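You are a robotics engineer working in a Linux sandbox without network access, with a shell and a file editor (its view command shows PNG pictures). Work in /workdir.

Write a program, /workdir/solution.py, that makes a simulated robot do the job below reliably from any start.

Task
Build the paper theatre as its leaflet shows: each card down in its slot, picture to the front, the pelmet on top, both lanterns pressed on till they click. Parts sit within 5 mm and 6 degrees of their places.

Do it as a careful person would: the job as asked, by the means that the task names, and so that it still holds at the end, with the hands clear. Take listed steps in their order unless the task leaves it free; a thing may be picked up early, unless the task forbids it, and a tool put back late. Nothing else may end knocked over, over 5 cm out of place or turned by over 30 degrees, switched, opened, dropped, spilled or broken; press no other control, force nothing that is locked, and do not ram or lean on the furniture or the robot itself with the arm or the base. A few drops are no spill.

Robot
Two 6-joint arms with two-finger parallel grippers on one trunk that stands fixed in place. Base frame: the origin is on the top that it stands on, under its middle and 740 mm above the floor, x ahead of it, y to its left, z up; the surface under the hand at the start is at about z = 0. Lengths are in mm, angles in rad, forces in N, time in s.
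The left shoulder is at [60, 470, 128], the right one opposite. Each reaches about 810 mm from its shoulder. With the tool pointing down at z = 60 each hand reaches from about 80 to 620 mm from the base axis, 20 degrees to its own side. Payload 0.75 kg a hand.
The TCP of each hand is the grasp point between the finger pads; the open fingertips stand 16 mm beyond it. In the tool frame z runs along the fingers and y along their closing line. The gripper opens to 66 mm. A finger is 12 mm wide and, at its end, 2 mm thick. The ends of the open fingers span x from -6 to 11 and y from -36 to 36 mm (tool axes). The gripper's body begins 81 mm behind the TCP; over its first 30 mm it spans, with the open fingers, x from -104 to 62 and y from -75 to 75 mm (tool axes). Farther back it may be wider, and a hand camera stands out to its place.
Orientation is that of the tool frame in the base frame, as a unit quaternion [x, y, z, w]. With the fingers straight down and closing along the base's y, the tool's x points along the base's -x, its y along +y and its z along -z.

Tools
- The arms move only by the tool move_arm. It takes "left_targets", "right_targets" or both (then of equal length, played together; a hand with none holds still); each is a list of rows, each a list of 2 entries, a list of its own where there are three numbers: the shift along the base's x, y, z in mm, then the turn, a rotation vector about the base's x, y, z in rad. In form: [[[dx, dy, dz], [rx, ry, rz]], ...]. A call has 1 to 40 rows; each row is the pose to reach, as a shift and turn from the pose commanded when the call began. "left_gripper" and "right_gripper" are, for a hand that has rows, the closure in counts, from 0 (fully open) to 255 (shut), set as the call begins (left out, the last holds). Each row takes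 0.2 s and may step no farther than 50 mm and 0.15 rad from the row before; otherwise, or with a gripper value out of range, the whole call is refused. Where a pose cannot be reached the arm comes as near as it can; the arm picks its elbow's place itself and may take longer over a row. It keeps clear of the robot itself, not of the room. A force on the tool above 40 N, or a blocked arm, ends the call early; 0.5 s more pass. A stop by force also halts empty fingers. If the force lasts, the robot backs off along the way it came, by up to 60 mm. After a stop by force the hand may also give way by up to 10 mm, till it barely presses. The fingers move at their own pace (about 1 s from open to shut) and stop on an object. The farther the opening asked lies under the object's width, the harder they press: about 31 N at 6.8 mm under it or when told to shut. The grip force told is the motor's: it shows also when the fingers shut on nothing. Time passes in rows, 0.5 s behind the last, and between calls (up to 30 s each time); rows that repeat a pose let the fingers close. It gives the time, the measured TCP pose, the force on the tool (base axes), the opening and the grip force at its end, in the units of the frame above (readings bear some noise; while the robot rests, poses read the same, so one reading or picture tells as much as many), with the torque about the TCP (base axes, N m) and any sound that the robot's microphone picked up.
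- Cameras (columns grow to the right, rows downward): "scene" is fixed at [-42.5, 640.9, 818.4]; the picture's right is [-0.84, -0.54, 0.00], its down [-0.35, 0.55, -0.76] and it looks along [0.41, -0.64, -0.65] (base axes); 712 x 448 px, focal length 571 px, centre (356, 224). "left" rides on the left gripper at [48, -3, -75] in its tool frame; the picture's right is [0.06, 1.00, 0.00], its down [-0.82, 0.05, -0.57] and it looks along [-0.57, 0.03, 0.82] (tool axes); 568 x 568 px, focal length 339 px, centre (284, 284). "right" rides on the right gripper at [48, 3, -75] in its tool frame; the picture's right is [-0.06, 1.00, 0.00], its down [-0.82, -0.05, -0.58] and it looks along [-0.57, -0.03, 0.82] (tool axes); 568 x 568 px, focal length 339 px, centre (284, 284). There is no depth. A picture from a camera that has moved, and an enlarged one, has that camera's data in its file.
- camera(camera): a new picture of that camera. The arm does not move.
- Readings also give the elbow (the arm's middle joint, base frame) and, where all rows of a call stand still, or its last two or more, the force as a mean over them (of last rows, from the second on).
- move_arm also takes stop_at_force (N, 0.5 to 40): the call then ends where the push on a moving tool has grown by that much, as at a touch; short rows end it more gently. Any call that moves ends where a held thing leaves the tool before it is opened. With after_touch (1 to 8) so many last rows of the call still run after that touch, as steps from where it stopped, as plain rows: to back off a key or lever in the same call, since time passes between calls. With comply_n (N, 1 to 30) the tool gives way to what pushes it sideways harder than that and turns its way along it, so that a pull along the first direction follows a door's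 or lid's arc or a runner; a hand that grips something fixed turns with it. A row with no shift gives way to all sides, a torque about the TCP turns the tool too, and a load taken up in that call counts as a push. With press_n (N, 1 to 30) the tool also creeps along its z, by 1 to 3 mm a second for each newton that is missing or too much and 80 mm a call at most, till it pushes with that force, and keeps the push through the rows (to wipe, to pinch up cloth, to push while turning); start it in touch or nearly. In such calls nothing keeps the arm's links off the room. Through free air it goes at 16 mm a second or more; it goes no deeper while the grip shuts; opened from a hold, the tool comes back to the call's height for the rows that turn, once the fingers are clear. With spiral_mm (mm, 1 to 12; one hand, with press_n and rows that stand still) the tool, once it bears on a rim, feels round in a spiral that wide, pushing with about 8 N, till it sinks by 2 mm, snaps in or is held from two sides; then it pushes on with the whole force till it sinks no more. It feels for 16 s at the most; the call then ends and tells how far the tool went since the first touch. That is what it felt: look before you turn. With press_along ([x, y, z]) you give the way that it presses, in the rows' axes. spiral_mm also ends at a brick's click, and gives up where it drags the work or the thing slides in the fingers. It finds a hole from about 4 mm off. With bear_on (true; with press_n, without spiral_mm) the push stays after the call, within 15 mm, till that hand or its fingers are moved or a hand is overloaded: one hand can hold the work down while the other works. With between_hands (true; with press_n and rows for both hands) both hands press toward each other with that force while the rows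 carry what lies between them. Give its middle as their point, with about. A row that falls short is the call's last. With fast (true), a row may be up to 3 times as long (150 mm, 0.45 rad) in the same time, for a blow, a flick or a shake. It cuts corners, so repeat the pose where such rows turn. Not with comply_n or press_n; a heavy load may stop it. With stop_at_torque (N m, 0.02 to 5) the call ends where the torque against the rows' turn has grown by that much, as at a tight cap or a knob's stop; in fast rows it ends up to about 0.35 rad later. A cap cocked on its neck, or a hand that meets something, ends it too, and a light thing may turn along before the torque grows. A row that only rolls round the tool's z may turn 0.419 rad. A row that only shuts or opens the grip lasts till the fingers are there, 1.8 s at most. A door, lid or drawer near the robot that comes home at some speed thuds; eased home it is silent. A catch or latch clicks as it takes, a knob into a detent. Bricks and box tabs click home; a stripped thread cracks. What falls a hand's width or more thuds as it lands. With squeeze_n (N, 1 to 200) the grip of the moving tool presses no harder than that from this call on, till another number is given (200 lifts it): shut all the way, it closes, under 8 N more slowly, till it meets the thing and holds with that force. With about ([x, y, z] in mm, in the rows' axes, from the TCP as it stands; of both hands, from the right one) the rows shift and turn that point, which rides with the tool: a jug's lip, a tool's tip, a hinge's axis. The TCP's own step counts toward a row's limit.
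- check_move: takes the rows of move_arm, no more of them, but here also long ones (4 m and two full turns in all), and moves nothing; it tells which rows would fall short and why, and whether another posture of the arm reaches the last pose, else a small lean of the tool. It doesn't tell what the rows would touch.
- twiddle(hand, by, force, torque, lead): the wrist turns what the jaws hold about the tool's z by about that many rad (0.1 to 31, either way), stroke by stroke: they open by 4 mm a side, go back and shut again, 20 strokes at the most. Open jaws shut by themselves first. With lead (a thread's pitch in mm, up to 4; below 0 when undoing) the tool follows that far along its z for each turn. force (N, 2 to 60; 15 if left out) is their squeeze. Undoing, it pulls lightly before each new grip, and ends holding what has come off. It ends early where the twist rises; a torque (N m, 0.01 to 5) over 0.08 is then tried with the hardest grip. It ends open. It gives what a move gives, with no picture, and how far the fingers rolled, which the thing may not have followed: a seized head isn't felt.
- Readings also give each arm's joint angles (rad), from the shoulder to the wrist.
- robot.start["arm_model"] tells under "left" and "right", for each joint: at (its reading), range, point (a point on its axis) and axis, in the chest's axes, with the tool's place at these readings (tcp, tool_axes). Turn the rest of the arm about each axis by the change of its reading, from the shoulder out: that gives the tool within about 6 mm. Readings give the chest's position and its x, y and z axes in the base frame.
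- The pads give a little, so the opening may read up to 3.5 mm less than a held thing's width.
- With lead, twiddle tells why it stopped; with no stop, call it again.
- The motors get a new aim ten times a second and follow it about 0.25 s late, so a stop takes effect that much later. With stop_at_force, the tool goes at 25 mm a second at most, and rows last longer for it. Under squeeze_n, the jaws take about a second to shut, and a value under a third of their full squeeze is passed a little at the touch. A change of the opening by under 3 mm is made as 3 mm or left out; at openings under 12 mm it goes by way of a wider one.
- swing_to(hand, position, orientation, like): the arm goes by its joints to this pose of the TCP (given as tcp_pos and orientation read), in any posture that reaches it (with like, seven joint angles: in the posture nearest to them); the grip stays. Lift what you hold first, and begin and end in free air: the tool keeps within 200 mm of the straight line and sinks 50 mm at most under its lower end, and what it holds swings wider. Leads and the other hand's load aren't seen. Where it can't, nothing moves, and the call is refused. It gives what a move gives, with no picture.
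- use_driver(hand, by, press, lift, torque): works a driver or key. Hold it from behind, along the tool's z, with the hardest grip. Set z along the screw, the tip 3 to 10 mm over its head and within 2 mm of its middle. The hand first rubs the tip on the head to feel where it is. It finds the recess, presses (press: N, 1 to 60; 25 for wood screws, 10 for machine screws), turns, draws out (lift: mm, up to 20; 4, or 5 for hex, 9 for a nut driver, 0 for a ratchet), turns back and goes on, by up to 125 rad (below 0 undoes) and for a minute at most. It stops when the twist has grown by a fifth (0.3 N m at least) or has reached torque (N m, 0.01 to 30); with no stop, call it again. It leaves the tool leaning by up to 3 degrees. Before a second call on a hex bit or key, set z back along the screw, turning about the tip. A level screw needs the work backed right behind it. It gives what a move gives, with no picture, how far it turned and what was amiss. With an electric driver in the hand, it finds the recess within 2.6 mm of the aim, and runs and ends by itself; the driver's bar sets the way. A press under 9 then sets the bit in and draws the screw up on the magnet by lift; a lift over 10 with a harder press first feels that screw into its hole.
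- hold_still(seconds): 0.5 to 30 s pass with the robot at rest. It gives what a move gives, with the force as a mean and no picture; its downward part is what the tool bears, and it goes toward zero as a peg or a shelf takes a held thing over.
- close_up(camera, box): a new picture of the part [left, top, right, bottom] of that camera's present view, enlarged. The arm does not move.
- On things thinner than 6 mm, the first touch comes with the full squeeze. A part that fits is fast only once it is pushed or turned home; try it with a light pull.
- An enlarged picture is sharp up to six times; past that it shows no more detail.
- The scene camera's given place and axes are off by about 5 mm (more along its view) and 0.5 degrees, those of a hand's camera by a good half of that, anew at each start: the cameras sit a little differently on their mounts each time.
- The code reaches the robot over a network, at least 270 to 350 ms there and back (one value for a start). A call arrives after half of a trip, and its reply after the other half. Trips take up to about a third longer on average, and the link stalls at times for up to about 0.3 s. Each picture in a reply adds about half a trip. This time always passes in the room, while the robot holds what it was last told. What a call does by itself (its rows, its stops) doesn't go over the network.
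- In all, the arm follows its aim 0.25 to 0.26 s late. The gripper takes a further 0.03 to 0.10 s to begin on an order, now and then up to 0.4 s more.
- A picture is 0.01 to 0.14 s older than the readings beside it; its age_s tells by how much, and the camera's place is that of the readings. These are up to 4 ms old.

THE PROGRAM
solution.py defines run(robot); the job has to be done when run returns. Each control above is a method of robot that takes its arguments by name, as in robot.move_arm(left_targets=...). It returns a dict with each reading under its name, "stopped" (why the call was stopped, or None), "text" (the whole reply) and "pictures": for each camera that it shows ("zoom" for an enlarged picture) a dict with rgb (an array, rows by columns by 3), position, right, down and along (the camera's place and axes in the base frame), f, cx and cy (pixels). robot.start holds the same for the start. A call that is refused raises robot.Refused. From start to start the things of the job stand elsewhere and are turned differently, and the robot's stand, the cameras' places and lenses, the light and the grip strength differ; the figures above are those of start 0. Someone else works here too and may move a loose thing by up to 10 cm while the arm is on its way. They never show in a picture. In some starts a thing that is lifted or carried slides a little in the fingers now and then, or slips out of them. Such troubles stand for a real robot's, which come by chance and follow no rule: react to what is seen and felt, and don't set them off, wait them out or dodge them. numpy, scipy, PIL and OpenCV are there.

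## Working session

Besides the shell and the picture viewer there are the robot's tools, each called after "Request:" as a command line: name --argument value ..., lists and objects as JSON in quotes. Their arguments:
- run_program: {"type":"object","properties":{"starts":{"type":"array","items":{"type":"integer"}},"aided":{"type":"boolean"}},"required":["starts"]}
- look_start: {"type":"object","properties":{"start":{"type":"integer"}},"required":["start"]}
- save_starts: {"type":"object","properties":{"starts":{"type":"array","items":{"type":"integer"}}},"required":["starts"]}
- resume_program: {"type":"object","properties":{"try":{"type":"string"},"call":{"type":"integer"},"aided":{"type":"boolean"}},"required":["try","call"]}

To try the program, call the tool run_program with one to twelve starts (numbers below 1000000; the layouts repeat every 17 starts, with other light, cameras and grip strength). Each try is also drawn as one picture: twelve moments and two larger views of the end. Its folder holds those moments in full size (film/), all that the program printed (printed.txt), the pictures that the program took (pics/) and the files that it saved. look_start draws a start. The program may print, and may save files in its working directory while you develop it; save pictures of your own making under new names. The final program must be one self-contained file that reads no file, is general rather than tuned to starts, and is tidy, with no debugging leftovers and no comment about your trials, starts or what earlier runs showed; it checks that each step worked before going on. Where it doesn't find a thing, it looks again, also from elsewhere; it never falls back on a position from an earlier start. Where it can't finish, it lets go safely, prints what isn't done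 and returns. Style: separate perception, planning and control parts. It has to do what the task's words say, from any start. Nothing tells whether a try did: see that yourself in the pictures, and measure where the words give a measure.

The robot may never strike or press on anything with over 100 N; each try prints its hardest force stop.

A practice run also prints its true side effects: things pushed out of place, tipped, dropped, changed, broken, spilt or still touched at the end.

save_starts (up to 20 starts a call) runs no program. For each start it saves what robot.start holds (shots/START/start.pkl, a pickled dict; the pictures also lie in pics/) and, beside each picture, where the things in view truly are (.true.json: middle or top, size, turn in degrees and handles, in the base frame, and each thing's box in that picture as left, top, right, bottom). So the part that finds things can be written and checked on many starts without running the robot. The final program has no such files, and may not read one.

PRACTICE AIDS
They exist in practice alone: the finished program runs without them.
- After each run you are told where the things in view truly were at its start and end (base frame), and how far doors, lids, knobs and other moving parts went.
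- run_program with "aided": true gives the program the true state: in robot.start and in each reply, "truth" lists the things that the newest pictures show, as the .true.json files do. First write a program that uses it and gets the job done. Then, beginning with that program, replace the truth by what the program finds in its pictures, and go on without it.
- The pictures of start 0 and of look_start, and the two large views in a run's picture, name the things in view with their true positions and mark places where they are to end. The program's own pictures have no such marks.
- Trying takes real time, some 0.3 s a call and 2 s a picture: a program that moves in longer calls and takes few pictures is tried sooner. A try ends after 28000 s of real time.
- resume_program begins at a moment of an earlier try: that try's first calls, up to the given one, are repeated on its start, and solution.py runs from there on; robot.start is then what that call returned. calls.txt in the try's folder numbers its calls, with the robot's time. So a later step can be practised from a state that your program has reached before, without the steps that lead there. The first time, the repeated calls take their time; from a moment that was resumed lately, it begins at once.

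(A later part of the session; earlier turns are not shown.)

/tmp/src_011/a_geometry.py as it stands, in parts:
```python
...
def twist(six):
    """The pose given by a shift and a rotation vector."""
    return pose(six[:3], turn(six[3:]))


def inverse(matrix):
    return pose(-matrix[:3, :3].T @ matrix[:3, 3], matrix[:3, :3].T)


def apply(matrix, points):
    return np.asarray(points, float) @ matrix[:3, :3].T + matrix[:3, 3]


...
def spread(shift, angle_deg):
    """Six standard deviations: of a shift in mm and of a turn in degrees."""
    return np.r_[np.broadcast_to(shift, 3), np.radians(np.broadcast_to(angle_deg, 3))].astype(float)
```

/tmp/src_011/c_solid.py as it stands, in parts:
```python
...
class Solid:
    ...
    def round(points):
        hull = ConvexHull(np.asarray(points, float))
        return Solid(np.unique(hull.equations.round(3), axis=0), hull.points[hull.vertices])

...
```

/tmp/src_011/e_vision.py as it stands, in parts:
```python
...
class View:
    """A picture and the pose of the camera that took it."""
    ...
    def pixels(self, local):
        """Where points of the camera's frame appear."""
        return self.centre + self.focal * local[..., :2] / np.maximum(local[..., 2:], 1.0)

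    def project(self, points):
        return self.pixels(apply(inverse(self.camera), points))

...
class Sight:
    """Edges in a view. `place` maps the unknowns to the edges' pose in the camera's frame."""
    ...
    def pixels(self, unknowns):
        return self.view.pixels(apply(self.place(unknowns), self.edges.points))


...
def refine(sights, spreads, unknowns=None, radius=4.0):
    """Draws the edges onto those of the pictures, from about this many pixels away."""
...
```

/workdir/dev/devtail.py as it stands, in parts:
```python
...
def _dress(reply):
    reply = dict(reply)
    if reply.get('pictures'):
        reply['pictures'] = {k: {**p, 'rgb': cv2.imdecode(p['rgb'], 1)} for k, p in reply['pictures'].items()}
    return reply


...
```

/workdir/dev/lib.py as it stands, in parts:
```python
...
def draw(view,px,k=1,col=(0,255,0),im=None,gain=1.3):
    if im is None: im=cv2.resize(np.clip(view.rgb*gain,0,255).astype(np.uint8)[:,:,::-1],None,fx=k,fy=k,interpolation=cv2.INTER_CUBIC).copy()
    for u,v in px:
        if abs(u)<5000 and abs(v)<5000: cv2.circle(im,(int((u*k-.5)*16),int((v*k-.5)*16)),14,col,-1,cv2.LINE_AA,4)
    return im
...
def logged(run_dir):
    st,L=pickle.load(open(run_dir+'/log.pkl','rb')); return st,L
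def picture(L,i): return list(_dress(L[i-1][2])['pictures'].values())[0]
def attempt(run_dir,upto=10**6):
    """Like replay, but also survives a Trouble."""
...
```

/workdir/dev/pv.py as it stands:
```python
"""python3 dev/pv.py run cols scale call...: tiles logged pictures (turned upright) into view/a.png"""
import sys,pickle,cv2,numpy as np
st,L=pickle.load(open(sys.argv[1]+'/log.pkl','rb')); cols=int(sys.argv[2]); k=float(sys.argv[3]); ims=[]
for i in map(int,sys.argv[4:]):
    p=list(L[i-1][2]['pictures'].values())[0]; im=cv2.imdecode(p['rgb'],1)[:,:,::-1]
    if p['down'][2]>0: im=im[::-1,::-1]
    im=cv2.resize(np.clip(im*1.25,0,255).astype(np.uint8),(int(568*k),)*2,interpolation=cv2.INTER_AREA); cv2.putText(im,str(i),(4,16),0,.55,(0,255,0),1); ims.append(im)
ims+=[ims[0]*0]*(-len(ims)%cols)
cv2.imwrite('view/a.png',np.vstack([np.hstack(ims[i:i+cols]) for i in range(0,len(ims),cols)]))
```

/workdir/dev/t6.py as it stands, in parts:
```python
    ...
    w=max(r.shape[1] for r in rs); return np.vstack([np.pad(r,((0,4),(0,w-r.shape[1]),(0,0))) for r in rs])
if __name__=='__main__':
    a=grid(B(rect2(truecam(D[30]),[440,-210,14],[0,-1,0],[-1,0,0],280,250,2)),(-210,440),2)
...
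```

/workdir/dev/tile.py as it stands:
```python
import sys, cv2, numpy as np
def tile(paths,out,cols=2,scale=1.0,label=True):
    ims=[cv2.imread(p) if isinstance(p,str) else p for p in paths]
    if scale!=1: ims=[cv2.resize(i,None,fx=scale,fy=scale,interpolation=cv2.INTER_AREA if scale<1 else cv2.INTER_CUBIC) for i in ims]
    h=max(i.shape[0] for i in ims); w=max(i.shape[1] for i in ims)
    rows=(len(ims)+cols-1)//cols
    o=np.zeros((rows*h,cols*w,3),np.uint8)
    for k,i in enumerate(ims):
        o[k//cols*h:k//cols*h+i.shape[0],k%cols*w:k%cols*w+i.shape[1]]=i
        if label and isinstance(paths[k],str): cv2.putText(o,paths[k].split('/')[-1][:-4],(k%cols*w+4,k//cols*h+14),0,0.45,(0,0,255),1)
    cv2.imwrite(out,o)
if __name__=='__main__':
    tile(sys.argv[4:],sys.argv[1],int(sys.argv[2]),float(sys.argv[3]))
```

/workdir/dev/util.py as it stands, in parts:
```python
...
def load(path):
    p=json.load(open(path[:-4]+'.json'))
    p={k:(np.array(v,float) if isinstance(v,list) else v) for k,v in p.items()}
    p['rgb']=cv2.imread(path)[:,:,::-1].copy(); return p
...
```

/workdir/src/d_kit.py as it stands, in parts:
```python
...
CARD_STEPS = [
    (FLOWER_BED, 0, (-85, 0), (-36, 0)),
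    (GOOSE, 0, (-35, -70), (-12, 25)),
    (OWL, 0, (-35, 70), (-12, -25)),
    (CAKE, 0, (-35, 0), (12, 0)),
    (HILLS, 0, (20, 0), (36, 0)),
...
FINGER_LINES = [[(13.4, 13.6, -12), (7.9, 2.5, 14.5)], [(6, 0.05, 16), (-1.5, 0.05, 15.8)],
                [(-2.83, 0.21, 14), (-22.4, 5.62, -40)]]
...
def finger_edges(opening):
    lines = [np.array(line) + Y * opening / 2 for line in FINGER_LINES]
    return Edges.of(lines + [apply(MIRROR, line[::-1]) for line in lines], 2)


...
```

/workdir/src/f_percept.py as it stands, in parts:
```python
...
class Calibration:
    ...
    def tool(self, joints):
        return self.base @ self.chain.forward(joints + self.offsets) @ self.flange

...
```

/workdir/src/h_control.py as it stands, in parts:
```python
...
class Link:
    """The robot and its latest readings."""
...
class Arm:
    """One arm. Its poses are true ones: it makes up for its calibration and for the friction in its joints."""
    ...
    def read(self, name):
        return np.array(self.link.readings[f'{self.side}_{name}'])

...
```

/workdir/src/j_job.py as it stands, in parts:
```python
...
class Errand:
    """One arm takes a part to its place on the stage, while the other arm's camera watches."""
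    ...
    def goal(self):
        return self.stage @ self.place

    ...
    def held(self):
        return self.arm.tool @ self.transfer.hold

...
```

```bash
cd /workdir && awk -F'[][]' '$2>=84 && $2<=157' runs/015_start12/notes.txt | cut -c1-120; awk -F'[][]' '$2>=371 && $2<=458' runs/015_start12/notes.txt | cut -c1-120
```

```text
[84]   stage [ 0.42 -1.63 -0.04  0.04 -0.03  0.36] 0.95 148
[85]   stage [ 2.08 -2.45 -0.98 -0.05 -0.01  0.39] 0.81 248
[86]   held [ 0.   -0.89  0.54  0.81  0.    0.  ] 0.91
[87]     align [ 1.52 -0.27 -4.01 -0.28 -0.09 -0.07]
[88]     align [ 1.1  -0.76  0.82 -0.19 -0.15 -0.06]
[89]     align [-0.55  0.31  1.22 -0.19 -0.14 -0.06]
[90]     align [-0.56  0.42  1.42 -0.19 -0.14 -0.06]
[91]     align [-0.52  0.68  1.66 -0.02 -0.16  0.02]
[92]     align [-0.53  0.58  1.96 -0.02 -0.16  0.02]
[93]     align [-0.53  0.48  2.06 -0.02 -0.16  0.02]
[94]     align [ 0.44 -0.1   2.13 -0.11 -0.22 -0.07]
[95]     lower [1.29 1.81 5.81] 3.43 [ 1.2 -1.2  8.8]
[96]     lower [1.95 3.36 5.65] 7.77 [ 1.6 -0.9 15.3]
[99]   stage [ 0.13  0.06 -0.05  0.04 -0.03  0.01] 0.95 143
[100]   stage [ 1.65 -0.76 -1.01 -0.03  0.02  0.02] 0.81 249
[101]   held [ 0.    0.34  0.33 -0.25  0.    0.  ] 0.93
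[102]     align [-2.06  0.12 -1.72  0.14 -0.27  0.15]
[103]     align [-1.31  1.99  0.84  0.31 -0.26  0.17]
[104]     align [ 1.07  0.61  1.32  0.3  -0.4   0.06]
[105]     align [ 1.15  0.6   2.24  0.4  -0.5   0.12]
[106]     align [ 1.06  0.5   2.34  0.4  -0.53  0.28]
[107]     align [ 1.13  0.48  3.36  0.5  -0.59  0.19]
[108]     align [ 0.93 -0.01  3.76  0.5  -0.59  0.19]
[109]     align [ 0.55 -0.54  3.05  0.48 -0.58  0.1 ]
[110]     align [ 0.35 -0.74  2.85  0.48 -0.58  0.1 ]
[111]     lower [0.65 0.65 5.8 ] 4.14 [-3.9 -2.2  6.6]
[112]     lower [2.   2.56 5.22] 8.06 [-0.7 -0.3 14.3]
[115]   stage [ 0.79  0.58 -0.01  0.01 -0.04 -0.13] 0.96 141
[116]   stage [ 2.21  0.24 -0.79 -0.08  0.08 -0.1 ] 0.81 248
[117]   held [ 0.   -0.14 -0.29 -0.08  0.    0.  ] 0.92
[118]     align [ 0.38 -0.68 -2.03 -0.06  0.19 -0.28]
[119]     align [ 0.99  0.12 -0.54 -0.05  0.04 -0.3 ]
[120]     align [ 1.37  0.47  1.53  0.21 -0.01 -0.39]
[121]     align [ 1.    0.59  2.    0.13 -0.09 -0.4 ]
[122]     align [ 0.4   0.99  3.15  0.35 -0.17 -0.34]
[123]     align [ 0.48  0.78  2.63  0.37 -0.35 -0.3 ]
[124]     lower [0.54 0.94 5.31] 3.43 [-3.1 -4.9  5.1]
[125]     lower [1.32 3.64 4.55] 7.16 [-3.  -4.  11.8]
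[128]   stage [ 0.24  0.49 -0.24  0.03 -0.07 -0.06] 0.96 148
[129]   stage [ 2.06 -0.05 -1.12  0.01  0.03  0.06] 0.79 248
[130]   held [ 0.   -0.8  -2.25  0.17  0.    0.  ] 0.85
[131]     align [ 0.58  0.23 -4.07 -0.31 -0.18 -0.03]
[132]     align [ 0.79  0.35 -0.64 -0.21 -0.23 -0.1 ]
[133]     align [ 1.37  0.53  0.28 -0.12 -0.31 -0.11]
[134]     align [ 1.64  0.63  1.4  -0.02 -0.37 -0.2 ]
[135]     align [ 1.68  0.55  3.83  0.22 -0.6  -0.25]
[136]     align [ 0.9   0.01  3.31  0.06 -0.44 -0.21]
[137]     align [ 0.61 -0.89  3.41  0.06 -0.44 -0.21]
[138]     align [-0.99  0.05  3.23  0.12 -0.34 -0.28]
[139]     align [-0.93  0.03  3.31  0.12 -0.49 -0.32]
[140]     align [-0.93  0.03  3.31  0.12 -0.49 -0.32]
[141]     lower [0.74 1.52 4.74] 3.56 [-1.  -2.4  5.1]
[142]     lower [2.29 3.18 3.87] 7.20 [1.  1.6 9.4]
[145]   stage [ 0.12 -0.2  -0.18  0.03 -0.06 -0.02] 0.96 142
[146]   stage [ 1.67 -0.82 -0.73 -0.03 -0.01  0.08] 0.80 245
[147]   held [ 0.    0.75  2.38 -0.19  0.    0.  ] 0.93
[148]     align [ 0.1  -0.82 -4.25 -0.1   0.01 -0.08]
[149]     align [-0.35 -0.7  -0.31 -0.01  0.07  0.12]
[150]     lower [-0.26 -0.7   5.73] 0.94 [1.2 1.4 7.6]
[151]     lower [-1.1  -0.75  0.42] 0.14 [0.9 1.5 6.8]
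[152]     lower [0.4  0.24 3.32] 0.90 [1.5 1.4 6.7]
[153]     lower [0.07 0.4  0.51] 2.41 [ 1.3  1.1 14.2]
[154]   held [ 0.    0.29  0.57 -0.07  0.    0.  ] 0.76
[154]   home [-0.7   0.6   1.57  0.13 -0.07 -0.14]
[157] placed goose [-0.01 -0.32  0.49  0.57  1.06 -0.02] 0.86
[157] plan owl left tilt 40.00 118.40
[371]   stage [ 0.36  0.07  0.2  -0.03  0.   -0.12] 0.59 141
[373]   stage [ 0.02 -0.19 -0.31 -0.03 -0.04 -0.15] 0.59 103
[374]   stage [ 0.87  0.35 -0.36 -0.03  0.07 -0.21] 0.79 92
[375]   held [0.   0.79 1.75 0.78 0.   0.  ] 0.78
[376]     align [ 0.66 -0.08 -2.69  0.01  0.27 -0.38]
[377]     align [ 0.25 -0.67 -0.59  0.01  0.27 -0.36]
[378]     lower [0.52 0.29 6.79] 1.24 [1.2 1.  8.6]
[379]     lower [2.43 1.11 6.66] 5.15 [ 6.5  6.8 18.6]
[380]     lower [3.52 2.49 6.94] 9.46 [ 4.5  6.7 22.4]
[383]   stage [ 0.19 -0.06  0.    0.02 -0.04 -0.03] 0.64 102
[384]   stage [ 0.67  0.51 -0.51 -0.02  0.08 -0.07] 0.81 91
[385]   held [ 0.   -1.87  0.23 -1.93  0.    0.  ] 0.97
[386]     align [-0.87 -0.25 -2.6   0.13  0.06 -0.04]
[387]     align [-0.82 -0.35 -2.13 -0.03 -0.1   0.05]
[388]     align [-0.23  0.37 -0.53 -0.03 -0.1   0.07]
[389]     lower [0.03 0.18 7.11] 1.62 [ 8.7 11.1  2.3]
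[390]     lower [0.87 1.18 6.21] 4.74 [ 9.7 10.9  8. ]
[391]     lower [1.53 2.2  6.21] 8.78 [9.6 9.2 9.4]
[394]   stage [-0.35 -0.04  0.09 -0.02 -0.06  0.05] 0.60 102
[395]   stage [ 0.5   0.51 -0.51 -0.02  0.06 -0.02] 0.80 92
[396]   held [ 0.   -1.4  -0.44 -0.89  0.    0.  ] 0.99
[397]     align [ 0.42 -1.9  -3.09 -0.07 -0.05  0.11]
[398]     align [-0.55  0.56  0.63  0.09 -0.03  0.14]
[399]     align [-0.46  0.76  0.93  0.09 -0.03  0.14]
[400]     lower [0.34 0.37 5.98] 1.94 [1.5 1.7 5.6]
[401]     lower [2.   1.72 5.86] 5.85 [ 5.6  5.6 18.7]
[402]     lower [3.67 3.17 5.55] 9.57 [ 4.3  5.9 22.3]
[405]   stage [ 0.37  0.03  0.1  -0.03 -0.09 -0.04] 0.64 108
[406]   stage [ 1.18  0.84 -0.27 -0.04  0.07 -0.05] 0.79 92
[407]   held [ 0.   -2.79  0.58 -2.09  0.    0.  ] 0.95
[408]     align [ 0.36  1.26 -2.2   0.3  -0.27  0.04]
[409]     align [-0.45  0.15 -2.58  0.05 -0.04  0.06]
[410]     align [-0.69 -0.08 -2.28 -0.03  0.04  0.07]
[411]     align [-0.23  0.16 -0.19 -0.19  0.05  0.09]
[412]     lower [0.86 0.84 7.36] 2.21 [8.5 9.1 3. ]
[413]     lower [1.34 2.04 6.17] 5.05 [ 8.6 10.7  9.2]
[414]     lower [2.66 3.88 6.08] 9.00 [ 8.3  8.2 12.5]
[417]   stage [-0.16  0.02 -0.2  -0.03 -0.07  0.  ] 0.74 101
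[418]   stage [ 0.83  0.88 -0.3  -0.03  0.09  0.03] 0.79 92
[419]   held [ 0.   -2.12 -0.36 -1.28  0.    0.  ] 0.98
[420]     align [-1.36  0.61 -3.45  0.03  0.16  0.02]
[421]     align [-1.19  0.93 -0.85  0.03  0.17  0.04]
[422]     align [-0.58  0.85 -0.15  0.04  0.17  0.04]
[423]     align [-0.16  0.86  0.25  0.04  0.16  0.13]
[424]     align [0.6  0.32 1.04 0.13 0.08 0.13]
[425]     align [0.77 0.52 1.64 0.13 0.08 0.05]
[426]     align [ 0.93  0.46  1.83  0.21 -0.    0.13]
[427]     align [ 1.05  0.75  2.64  0.38 -0.    0.13]
[428]     align [ 0.92  0.42  3.53  0.54 -0.16  0.12]
[429]     align [ 0.71 -0.16  3.32  0.38 -0.16  0.12]
[430]     lower [0.5  1.09 4.08] 2.43 [-4.  -5.5  4.5]
[431]     lower [2.3  2.73 3.97] 6.35 [ 0.8  1.5 12.8]
[434]   stage [-0.01  0.27 -0.13 -0.02 -0.05  0.02] 0.75 91
[435]   stage [ 0.75  0.73 -0.17 -0.03  0.1   0.04] 0.80 91
[436]   held [ 0.   -1.49  0.12 -1.41  0.    0.  ] 0.98
[437]     align [ 0.15  0.14 -2.61  0.16 -0.14  0.22]
[438]     align [ 0.66  0.99 -0.12  0.25 -0.21  0.24]
[439]     align [ 0.89  1.53  0.68  0.33 -0.28  0.24]
[440]     align [ 0.82  1.52  1.89  0.5  -0.29  0.32]
[441]     align [-0.03  0.7   3.06  0.5  -0.45  0.32]
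[442]     lower [0.43 1.42 5.33] 3.43 [-3.4 -1.9  6.4]
[443]     lower [1.23 2.76 4.53] 6.66 [ 0.3 -0.2 11.6]
[446]   stage [ 0.09  0.   -0.05 -0.03 -0.1   0.  ] 0.78 93
[447]   stage [ 0.74  0.42 -0.06 -0.05  0.1   0.01] 0.80 91
[448]   held [ 0.   -0.13 -0.17 -0.34  0.    0.  ] 0.98
[449]     align [-0.33  1.41 -3.33  0.24  0.08  0.09]
[450]     align [-0.04 -0.33 -0.94  0.09  0.08  0.11]
[451]     lower [-0.4  -0.37  5.85] -0.06 [2.  0.4 5.8]
[452]     lower [0.03 0.97 3.34] 1.48 [ 1.4  0.3 10.9]
[453]     lower [1.46 2.28 3.04] 5.21 [ 5.2  5.2 18.3]
[454]     lower [-0.39  1.53 -6.04] 0.17 [0.6 2.7 7.3]
[455]   held [ 0.   -1.64  0.38 -1.28  0.    0.  ] 0.99
[455]   home [-0.36  0.21  1.34 -1.24 -0.13 -0.07]
[458] placed fir tree [ 0.01 -0.17  0.21  0.07 -0.05  0.  ] 0.99
[458] plan blossom tree right tilt 0.00 155.80
```

```bash
cd /workdir && python3 dev/pv.py runs/015_start12 4 0.7 84 85 86 101 373 374 375 385 542 543 587 588
```

```text
(no output)
```

View /workdir/view/a.png

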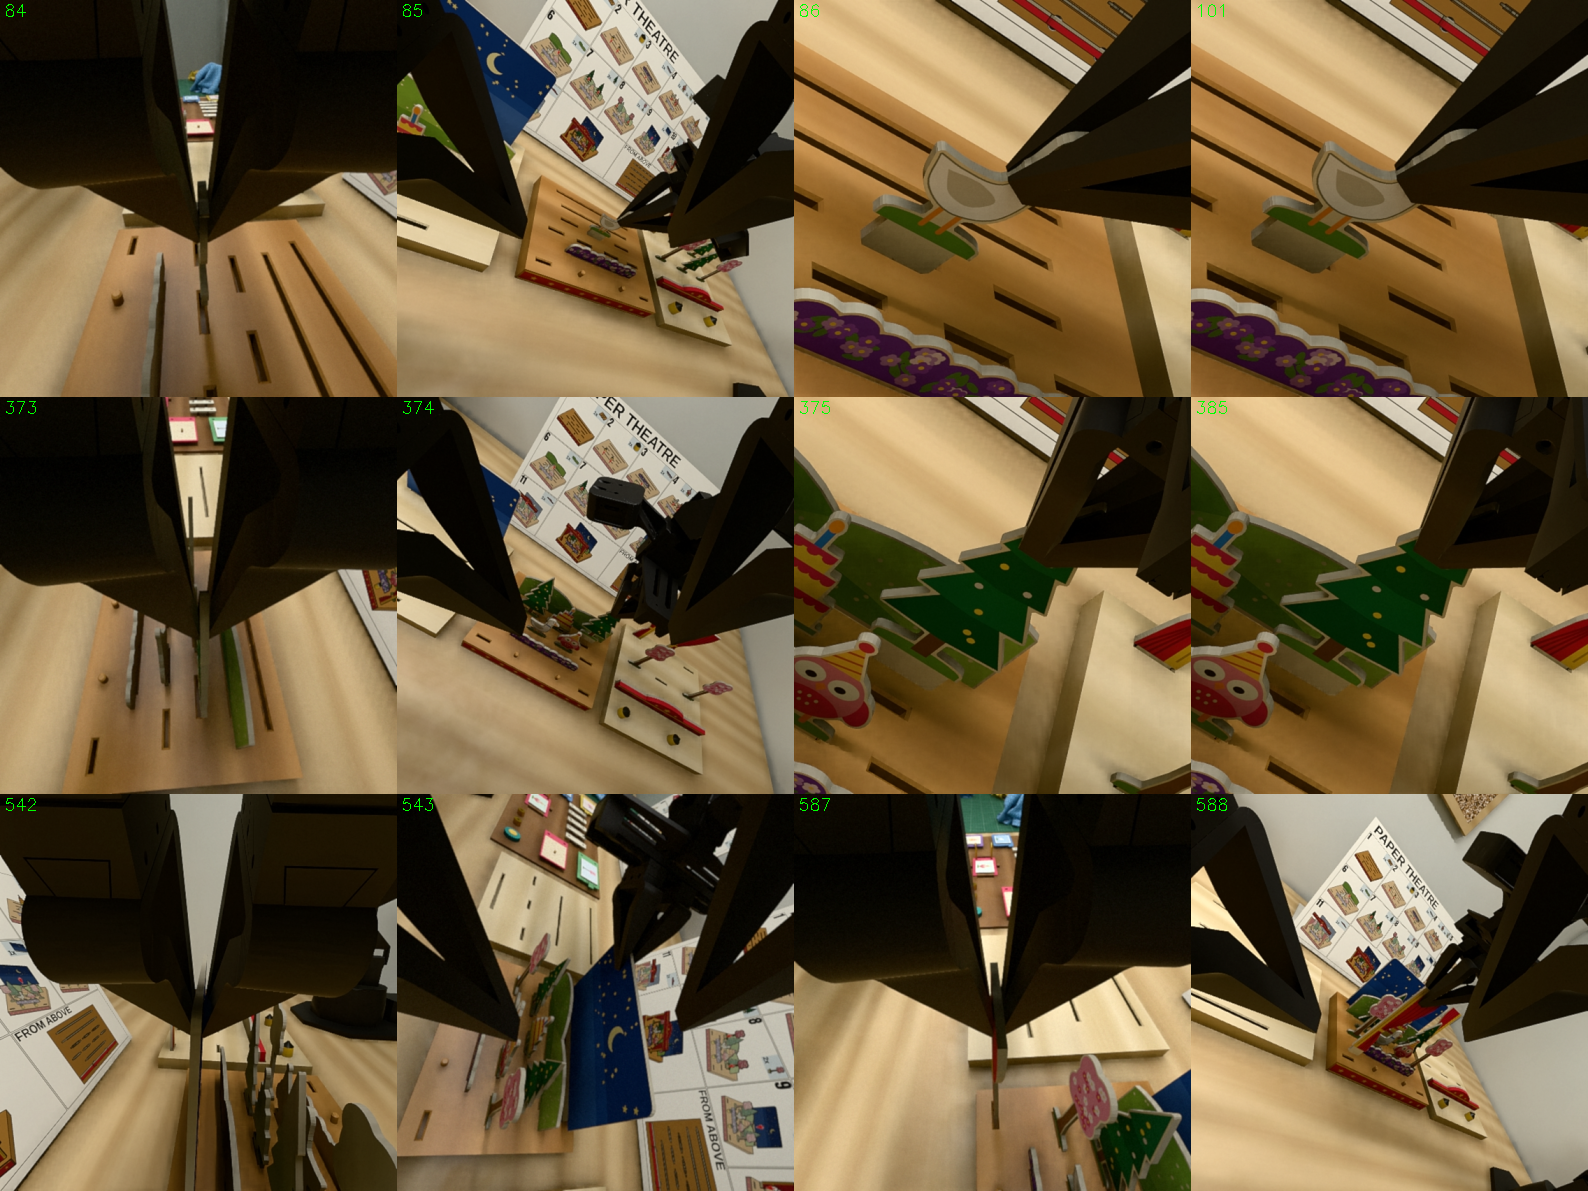

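```bash
cd /workdir && cat > dev/m1.py <<'EOF'
exec(open('/workdir/dev/lib.py').read())
REC=[]
_m=Errand.measure
_look=Arm.look
VIEWS={}
def look(self,points=None):
    v,j=_look(self,points); VIEWS[len(_LOG)]=v; return v,j
Arm.look=look
def measure(self):
    _m(self)
    n=len(_LOG)
    REC.append(dict(n=n,name=self.kind.name,own=VIEWS[n-2],wide=VIEWS[n-1],zoom=VIEWS[n],stage=self.stage.copy(),tie=self.tie.copy(),held=self.held.copy(),goal=self.goal.copy(),tool=self.arm.tool.copy(),side=self.arm.side,place=self.place))
Errand.measure=measure
b=attempt('runs/015_start12')
print([l for l in _NOTES if 'DIFF' in l][:3])
for r in REC:
    for k in ('own','wide','zoom'): r[k].maps={}
pickle.dump([{k:(v.__dict__ if isinstance(v,View) else v) for k,v in r.items()} for r in REC],open('/tmp/rec15.pkl','wb'))
print([(r['n'],r['name']) for r in REC])
EOF
time python3 dev/m1.py
```

```text
  File "<string>", line 30, in attempt
  File "/workdir/src/j_job.py", line 143, in build
    Errand(self.crew, part, pose([*slot, 0])).carry_out()
    ~~~~~~~~~~~~~~~~~~~~~~~~~~~~~~~~~~~~~~~~~~~~~~~~~~~^^
  File "/workdir/src/j_job.py", line 125, in carry_out
    self.measure()
    ~~~~~~~~~~~~^^
  File "/workdir/dev/m1.py", line 10, in measure
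    _m(self)
    ~~^^^^^^
  File "/workdir/src/j_job.py", line 79, in measure
    raise Trouble('the stage is not seen')
Trouble: the stage is not seen

[]
[(55, 'flower bed'), (86, 'goose'), (101, 'goose'), (117, 'goose'), (130, 'goose'), (147, 'goose'), (171, 'owl'), (180, 'owl'), (205, 'cake'), (217, 'cake'), (246, 'hills'), (258, 'hills'), (291, 'fir tree'), (305, 'fir tree'), (317, 'fir tree'), (331, 'fir tree'), (344, 'fir tree'), (375, 'fir tree'), (385, 'fir tree'), (396, 'fir tree'), (407, 'fir tree'), (419, 'fir tree'), (436, 'fir tree'), (448, 'fir tree'), (471, 'blossom tree'), (501, 'blossom tree'), (516, 'blossom tree'), (544, 'night sky'), (562, 'night sky')]
real	0m27.686s
user	0m23.793s
sys	0m3.993s
```

```bash
cd /workdir && cat > dev/m2.py <<'EOF'
exec(open('/workdir/dev/lib.py').read())
R=pickle.load(open('/tmp/rec15.pkl','rb'))
def V(d):
    v=View.__new__(View); v.__dict__=d; return v
KIND={c.name:c for c,*_ in CARD_STEPS}
def line(im,view,pts,k,off,col):
    p=(view.project(pts)-off)*k-.5
    cv2.polylines(im,[(p*16).astype(np.int32)],False,col,1,cv2.LINE_AA,4)
def crop(view,centre,half,size=400,gain=1.6):
    c=view.project(centre); off=c-half; k=size/(2*half)
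    M=np.array([[k,0,(-off[0]+.5)*k-.5],[0,k,(-off[1]+.5)*k-.5]])
    return cv2.warpAffine(np.clip(view.rgb*gain,0,255).astype(np.uint8)[:,:,::-1],M,(size,size),flags=cv2.INTER_CUBIC),k,off
if __name__=='__main__':
  ims=[]
  for r in R:
    if r['n'] not in map(int,sys.argv[1:]): continue
    c=KIND[r['name']]; t=c.tab/2
    tab=[np.array([(x,-t,0),(x,-t,-12),(x,t,-12),(x,t,0)]) for x in (-1.5,1.5)]
    slot=np.array([(2.9,t+1.8,0),(2.9,-t-1.8,0),(-2.9,-t-1.8,0),(-2.9,t+1.8,0),(2.9,t+1.8,0)])
    for name,half in (('own',45),('zoom',150)):
        v=V(r[name]); im,k,off=crop(v,apply(r['held'],[0,0,-14]),half)
        for l in tab[:2 if name=='own' else 1]: line(im,v,apply(r['held'],l),k,off,(0,255,0))
        line(im,v,apply(r['goal'],slot),k,off,(255,255,0))
        if name=='zoom':
            for p in (v.project(apply(r['held'],c.edges.points))-off)*k: cv2.circle(im,tuple((p*16-8).astype(int)),20,(0,0,255),-1,cv2.LINE_AA,4)
        im=im[::-1,::-1].copy(); cv2.putText(im,str(r['n']),(4,16),0,.55,(0,255,0),1); ims.append(im)
  ims+=[ims[0]*0]*(-len(ims)%4)
  cv2.imwrite('view/a.png',np.vstack([np.hstack(ims[i:i+4]) for i in range(0,len(ims),4)]))
EOF
python3 dev/m2.py 86 101 305 385 396 501
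```

```text
(no output)
```

View /workdir/view/a.png

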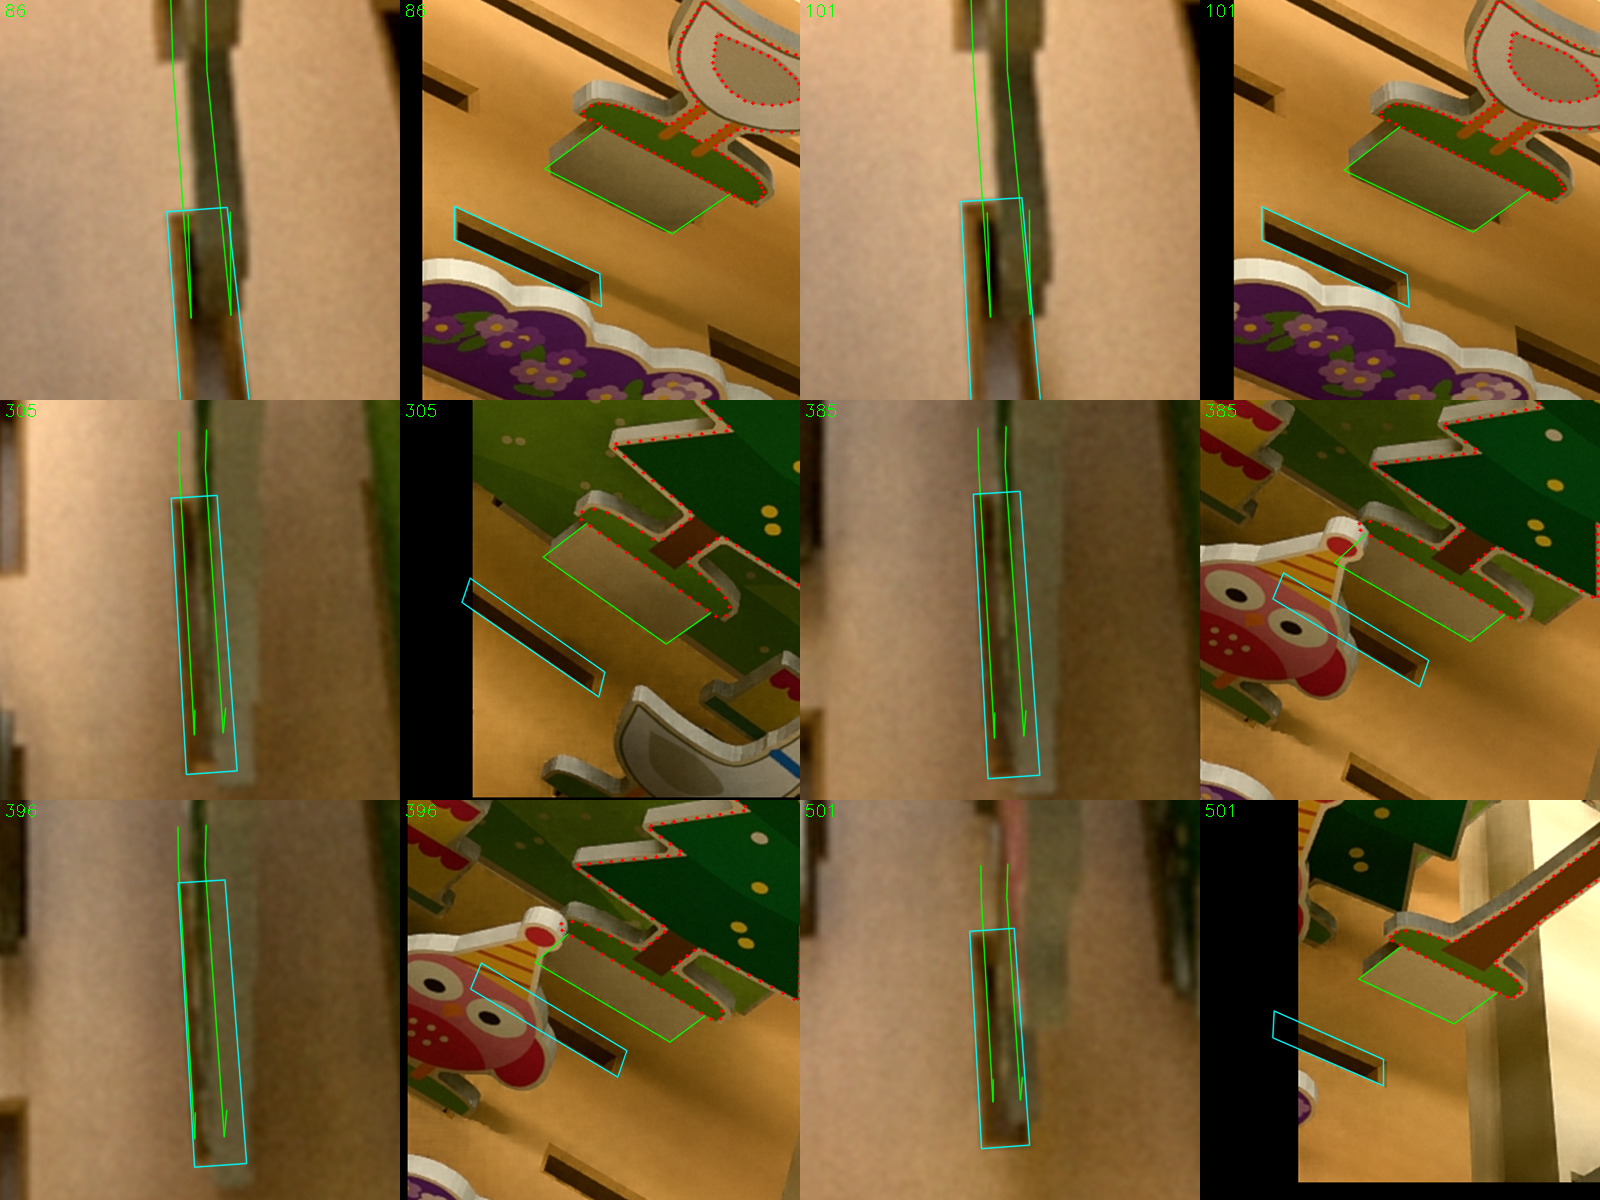

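```bash
cd /workdir && cat > dev/m3.py <<'EOF'
import sys
args=sys.argv[1:]
src=open('/workdir/dev/m2.py').read().replace("if __name__=='__main__':","if 0:")
exec(src)
ims=[]
for r in R:
    if r['n'] not in map(int,args): continue
    c=KIND[r['name']]; t=c.tab/2
    v=V(r['own']); im,k,off=crop(v,apply(r['tool'],[0,0,20]),90,size=540,gain=2.2)
    for l in FINGER_LINES:
        for s in (1,-1): line(im,v,apply(r['tool'],(np.array(l)+Y*1.5)*[1,s,1]),k,off,(0,255,255))
    for x in (-1.5,1.5):
        pts=c.edges.points*[0,1,1]+[x,0,0]
        for p in (v.project(apply(r['held'],pts))-off)*k: cv2.circle(im,tuple((p*16-8).astype(int)),12,(0,255,0),-1,cv2.LINE_AA,4)
    im=im[::-1,::-1].copy(); cv2.putText(im,f"{r['n']} {r['side']}",(4,16),0,.55,(0,255,0),1); ims.append(im)
ims+=[ims[0]*0]*(-len(ims)%3)
cv2.imwrite('view/a.png',np.vstack([np.hstack(ims[i:i+3]) for i in range(0,len(ims),3)]))
EOF
python3 dev/m3.py 86 305 501 171 205 246
```

```text
(no output)
```

View /workdir/view/a.png

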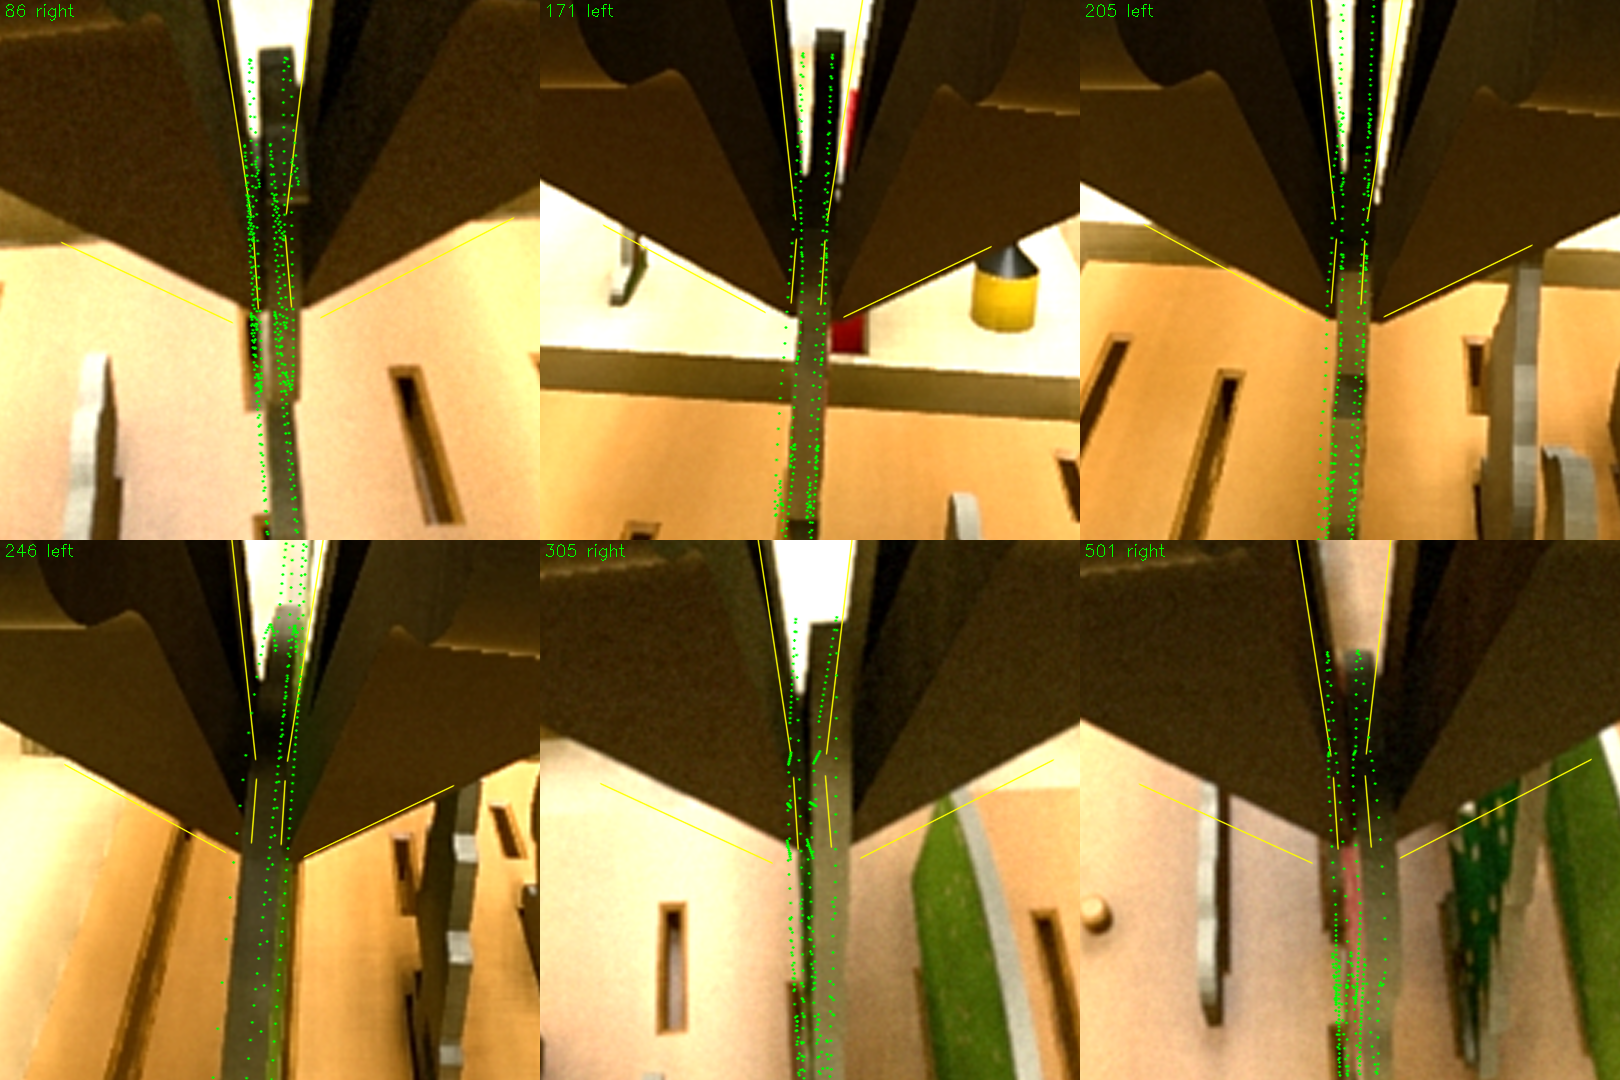

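```bash
cd /workdir && cat > dev/m4.py <<'EOF'
exec(open('/workdir/dev/lib.py').read())
st,L=logged('runs/015_start12'); st=_dress(st)
class Rb: start=st
link=Link(Rb); 
ims=[]
for side in ('right','left'):
    arm=Arm(link,side); m0=arm.told_mount
    n=0
    for i,(name,a,rep) in enumerate(L,1):
        if name=='camera' and a['camera']==side:
            last=[e[2] for e in L[:i] if side+'_gripper_width' in e[2]][-1]
            w=last[side+'_gripper_width']
            v=View(picture(L,i),None)
            if w<5: w+=0.7
            E=finger_edges(w)
            if w<5: E=E[np.abs(E.points[:,1])>3.5]
            sight=Sight(v,E,lambda e: inverse(m0@twist(e)))
            fit=refine([sight],spread([2,2,4],0.3),radius=14)
            n+=1
            if n<26: print(side,i,w,fit.unknowns*[1,1,1,57,57,57],round(fit.shares[0],2))
            if n in (2,5,7): ims.append(draw(v,sight.pixels(fit.unknowns),gain=2)[::-1,::-1])
cv2.imwrite('view/a.png',np.vstack([np.hstack(ims[:3]),np.hstack(ims[3:])]))
EOF
python3 dev/m4.py
```

```text
right 3 65.9 [ 0.7  -1.83  2.9  -0.13 -0.41  0.04] 1.0
right 5 65.9 [ 0.78 -1.92  2.97 -0.18 -0.44  0.08] 0.98
right 7 65.9 [ 0.85 -1.86  2.9  -0.15 -0.46  0.07] 0.95
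right 9 65.9 [ 0.76 -1.78  2.88 -0.11 -0.43  0.08] 0.93
right 11 65.9 [ 0.82 -1.81  2.82 -0.15 -0.48  0.07] 0.94
right 13 65.9 [ 0.59 -1.82  2.88 -0.16 -0.33  0.06] 0.97
right 15 65.9 [ 0.9  -1.89  2.89 -0.19 -0.49  0.14] 0.97
right 17 65.9 [ 0.52 -1.8   2.82 -0.13 -0.3   0.05] 1.0
right 37 65.9 [ 0.82 -1.75  2.83 -0.12 -0.44  0.12] 1.0
right 54 65.9 [ 0.57 -1.71  2.86 -0.07 -0.33  0.05] 0.84
right 82 2.9000000000000004 [ 0.06 -1.41 -1.3  -0.32 -0.05 -0.03] 0.75
right 84 2.9000000000000004 [ 0.29 -0.86 -1.16  0.08 -0.16 -0.28] 0.97
right 99 2.9000000000000004 [-0.05 -0.91 -0.63  0.11  0.04  0.11] 0.79
right 115 2.9000000000000004 [-0.01 -0.87 -0.6   0.14  0.02  0.08] 0.75
right 128 2.9000000000000004 [ 0.02 -1.   -0.94  0.01 -0.01  0.02] 0.85
right 145 2.9000000000000004 [-0.13 -0.81 -0.45  0.19  0.1   0.19] 0.87
right 170 65.7 [ 0.79 -1.6   2.73 -0.05 -0.44  0.13] 0.84
right 179 65.7 [ 0.63 -1.48  2.78  0.05 -0.36  0.13] 0.9
right 204 65.7 [ 0.63 -1.59  2.81 -0.01 -0.34  0.12] 0.91
right 216 65.7 [ 0.69 -1.66  2.79 -0.05 -0.37  0.12] 0.86
right 245 65.7 [ 0.39 -1.69  2.74 -0.08 -0.21  0.02] 0.86
right 257 65.7 [ 0.38 -1.7   2.82 -0.07 -0.22  0.03] 0.85
right 287 3.0999999999999996 [ 0.07 -0.76 -1.95  0.1  -0.03 -0.02] 0.87
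right 289 3.0999999999999996 [ 0.11 -0.84 -2.37 -0.05 -0.03 -0.01] 0.97
right 303 3.0999999999999996 [ 0.01 -0.87 -2.03 -0.02  0.04  0.07] 0.91
left 19 65.9 [-0.17  0.35 -7.7  -0.1   0.14 -0.12] 0.88
left 21 65.9 [ 0.11  0.3  -7.68 -0.12  0.01 -0.17] 0.93
left 24 65.9 [-0.08  0.41 -7.63 -0.05  0.09 -0.13] 0.88
left 26 65.9 [-0.21  0.56 -7.7   0.03  0.15 -0.15] 0.92
left 28 65.9 [-0.17  0.59 -7.65  0.06  0.14 -0.14] 0.97
left 31 65.9 [-0.    0.54 -7.67  0.02  0.06 -0.12] 1.0
left 33 65.9 [-0.09  0.46 -7.66 -0.03  0.1  -0.15] 1.0
left 35 65.9 [-0.03  0.59 -7.68  0.03  0.07 -0.12] 1.0
left 51 2.7 [ 0.33 -1.07  0.13  0.11 -0.   -0.14] 0.69
left 53 2.7 [ 0.32 -1.07  0.16  0.11  0.   -0.14] 0.71
left 85 65.4 [-0.25  0.03 -7.51 -0.26  0.24 -0.12] 0.96
left 100 65.4 [-0.17  0.24 -7.71 -0.17  0.16 -0.16] 0.94
left 116 65.4 [-0.09  0.14 -7.61 -0.2   0.14 -0.15] 0.91
left 129 65.4 [-0.12  0.24 -7.69 -0.16  0.14 -0.17] 0.93
left 146 65.4 [-0.14  0.17 -7.73 -0.2   0.15 -0.15] 0.9
left 167 3.2 [ 0.29 -0.63 -2.49  0.08  0.   -0.1 ] 0.76
left 169 3.2 [ 0.34 -0.69 -2.39  0.06  0.   -0.06] 0.71
left 178 3.2 [ 0.34 -0.65 -2.37  0.09 -0.02 -0.11] 0.76
left 201 3.4000000000000004 [ 0.43 -0.5  -2.93  0.14 -0.07 -0.22] 0.69
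left 203 3.4000000000000004 [ 0.42 -0.42 -2.83  0.14 -0.04 -0.18] 0.69
left 215 3.4000000000000004 [ 0.44 -0.59 -2.99  0.02 -0.07 -0.19] 0.64
left 242 2.9000000000000004 [ 0.34 -0.87 -0.72  0.17 -0.02 -0.12] 0.72
left 244 2.9000000000000004 [ 0.35 -0.91 -0.75  0.11 -0.03 -0.16] 0.71
left 256 2.9000000000000004 [ 0.34 -0.89 -0.72  0.12 -0.03 -0.15] 0.72
left 290 65.9 [ 0.62  0.03 -6.64 -0.11 -0.11 -0.03] 0.9
```

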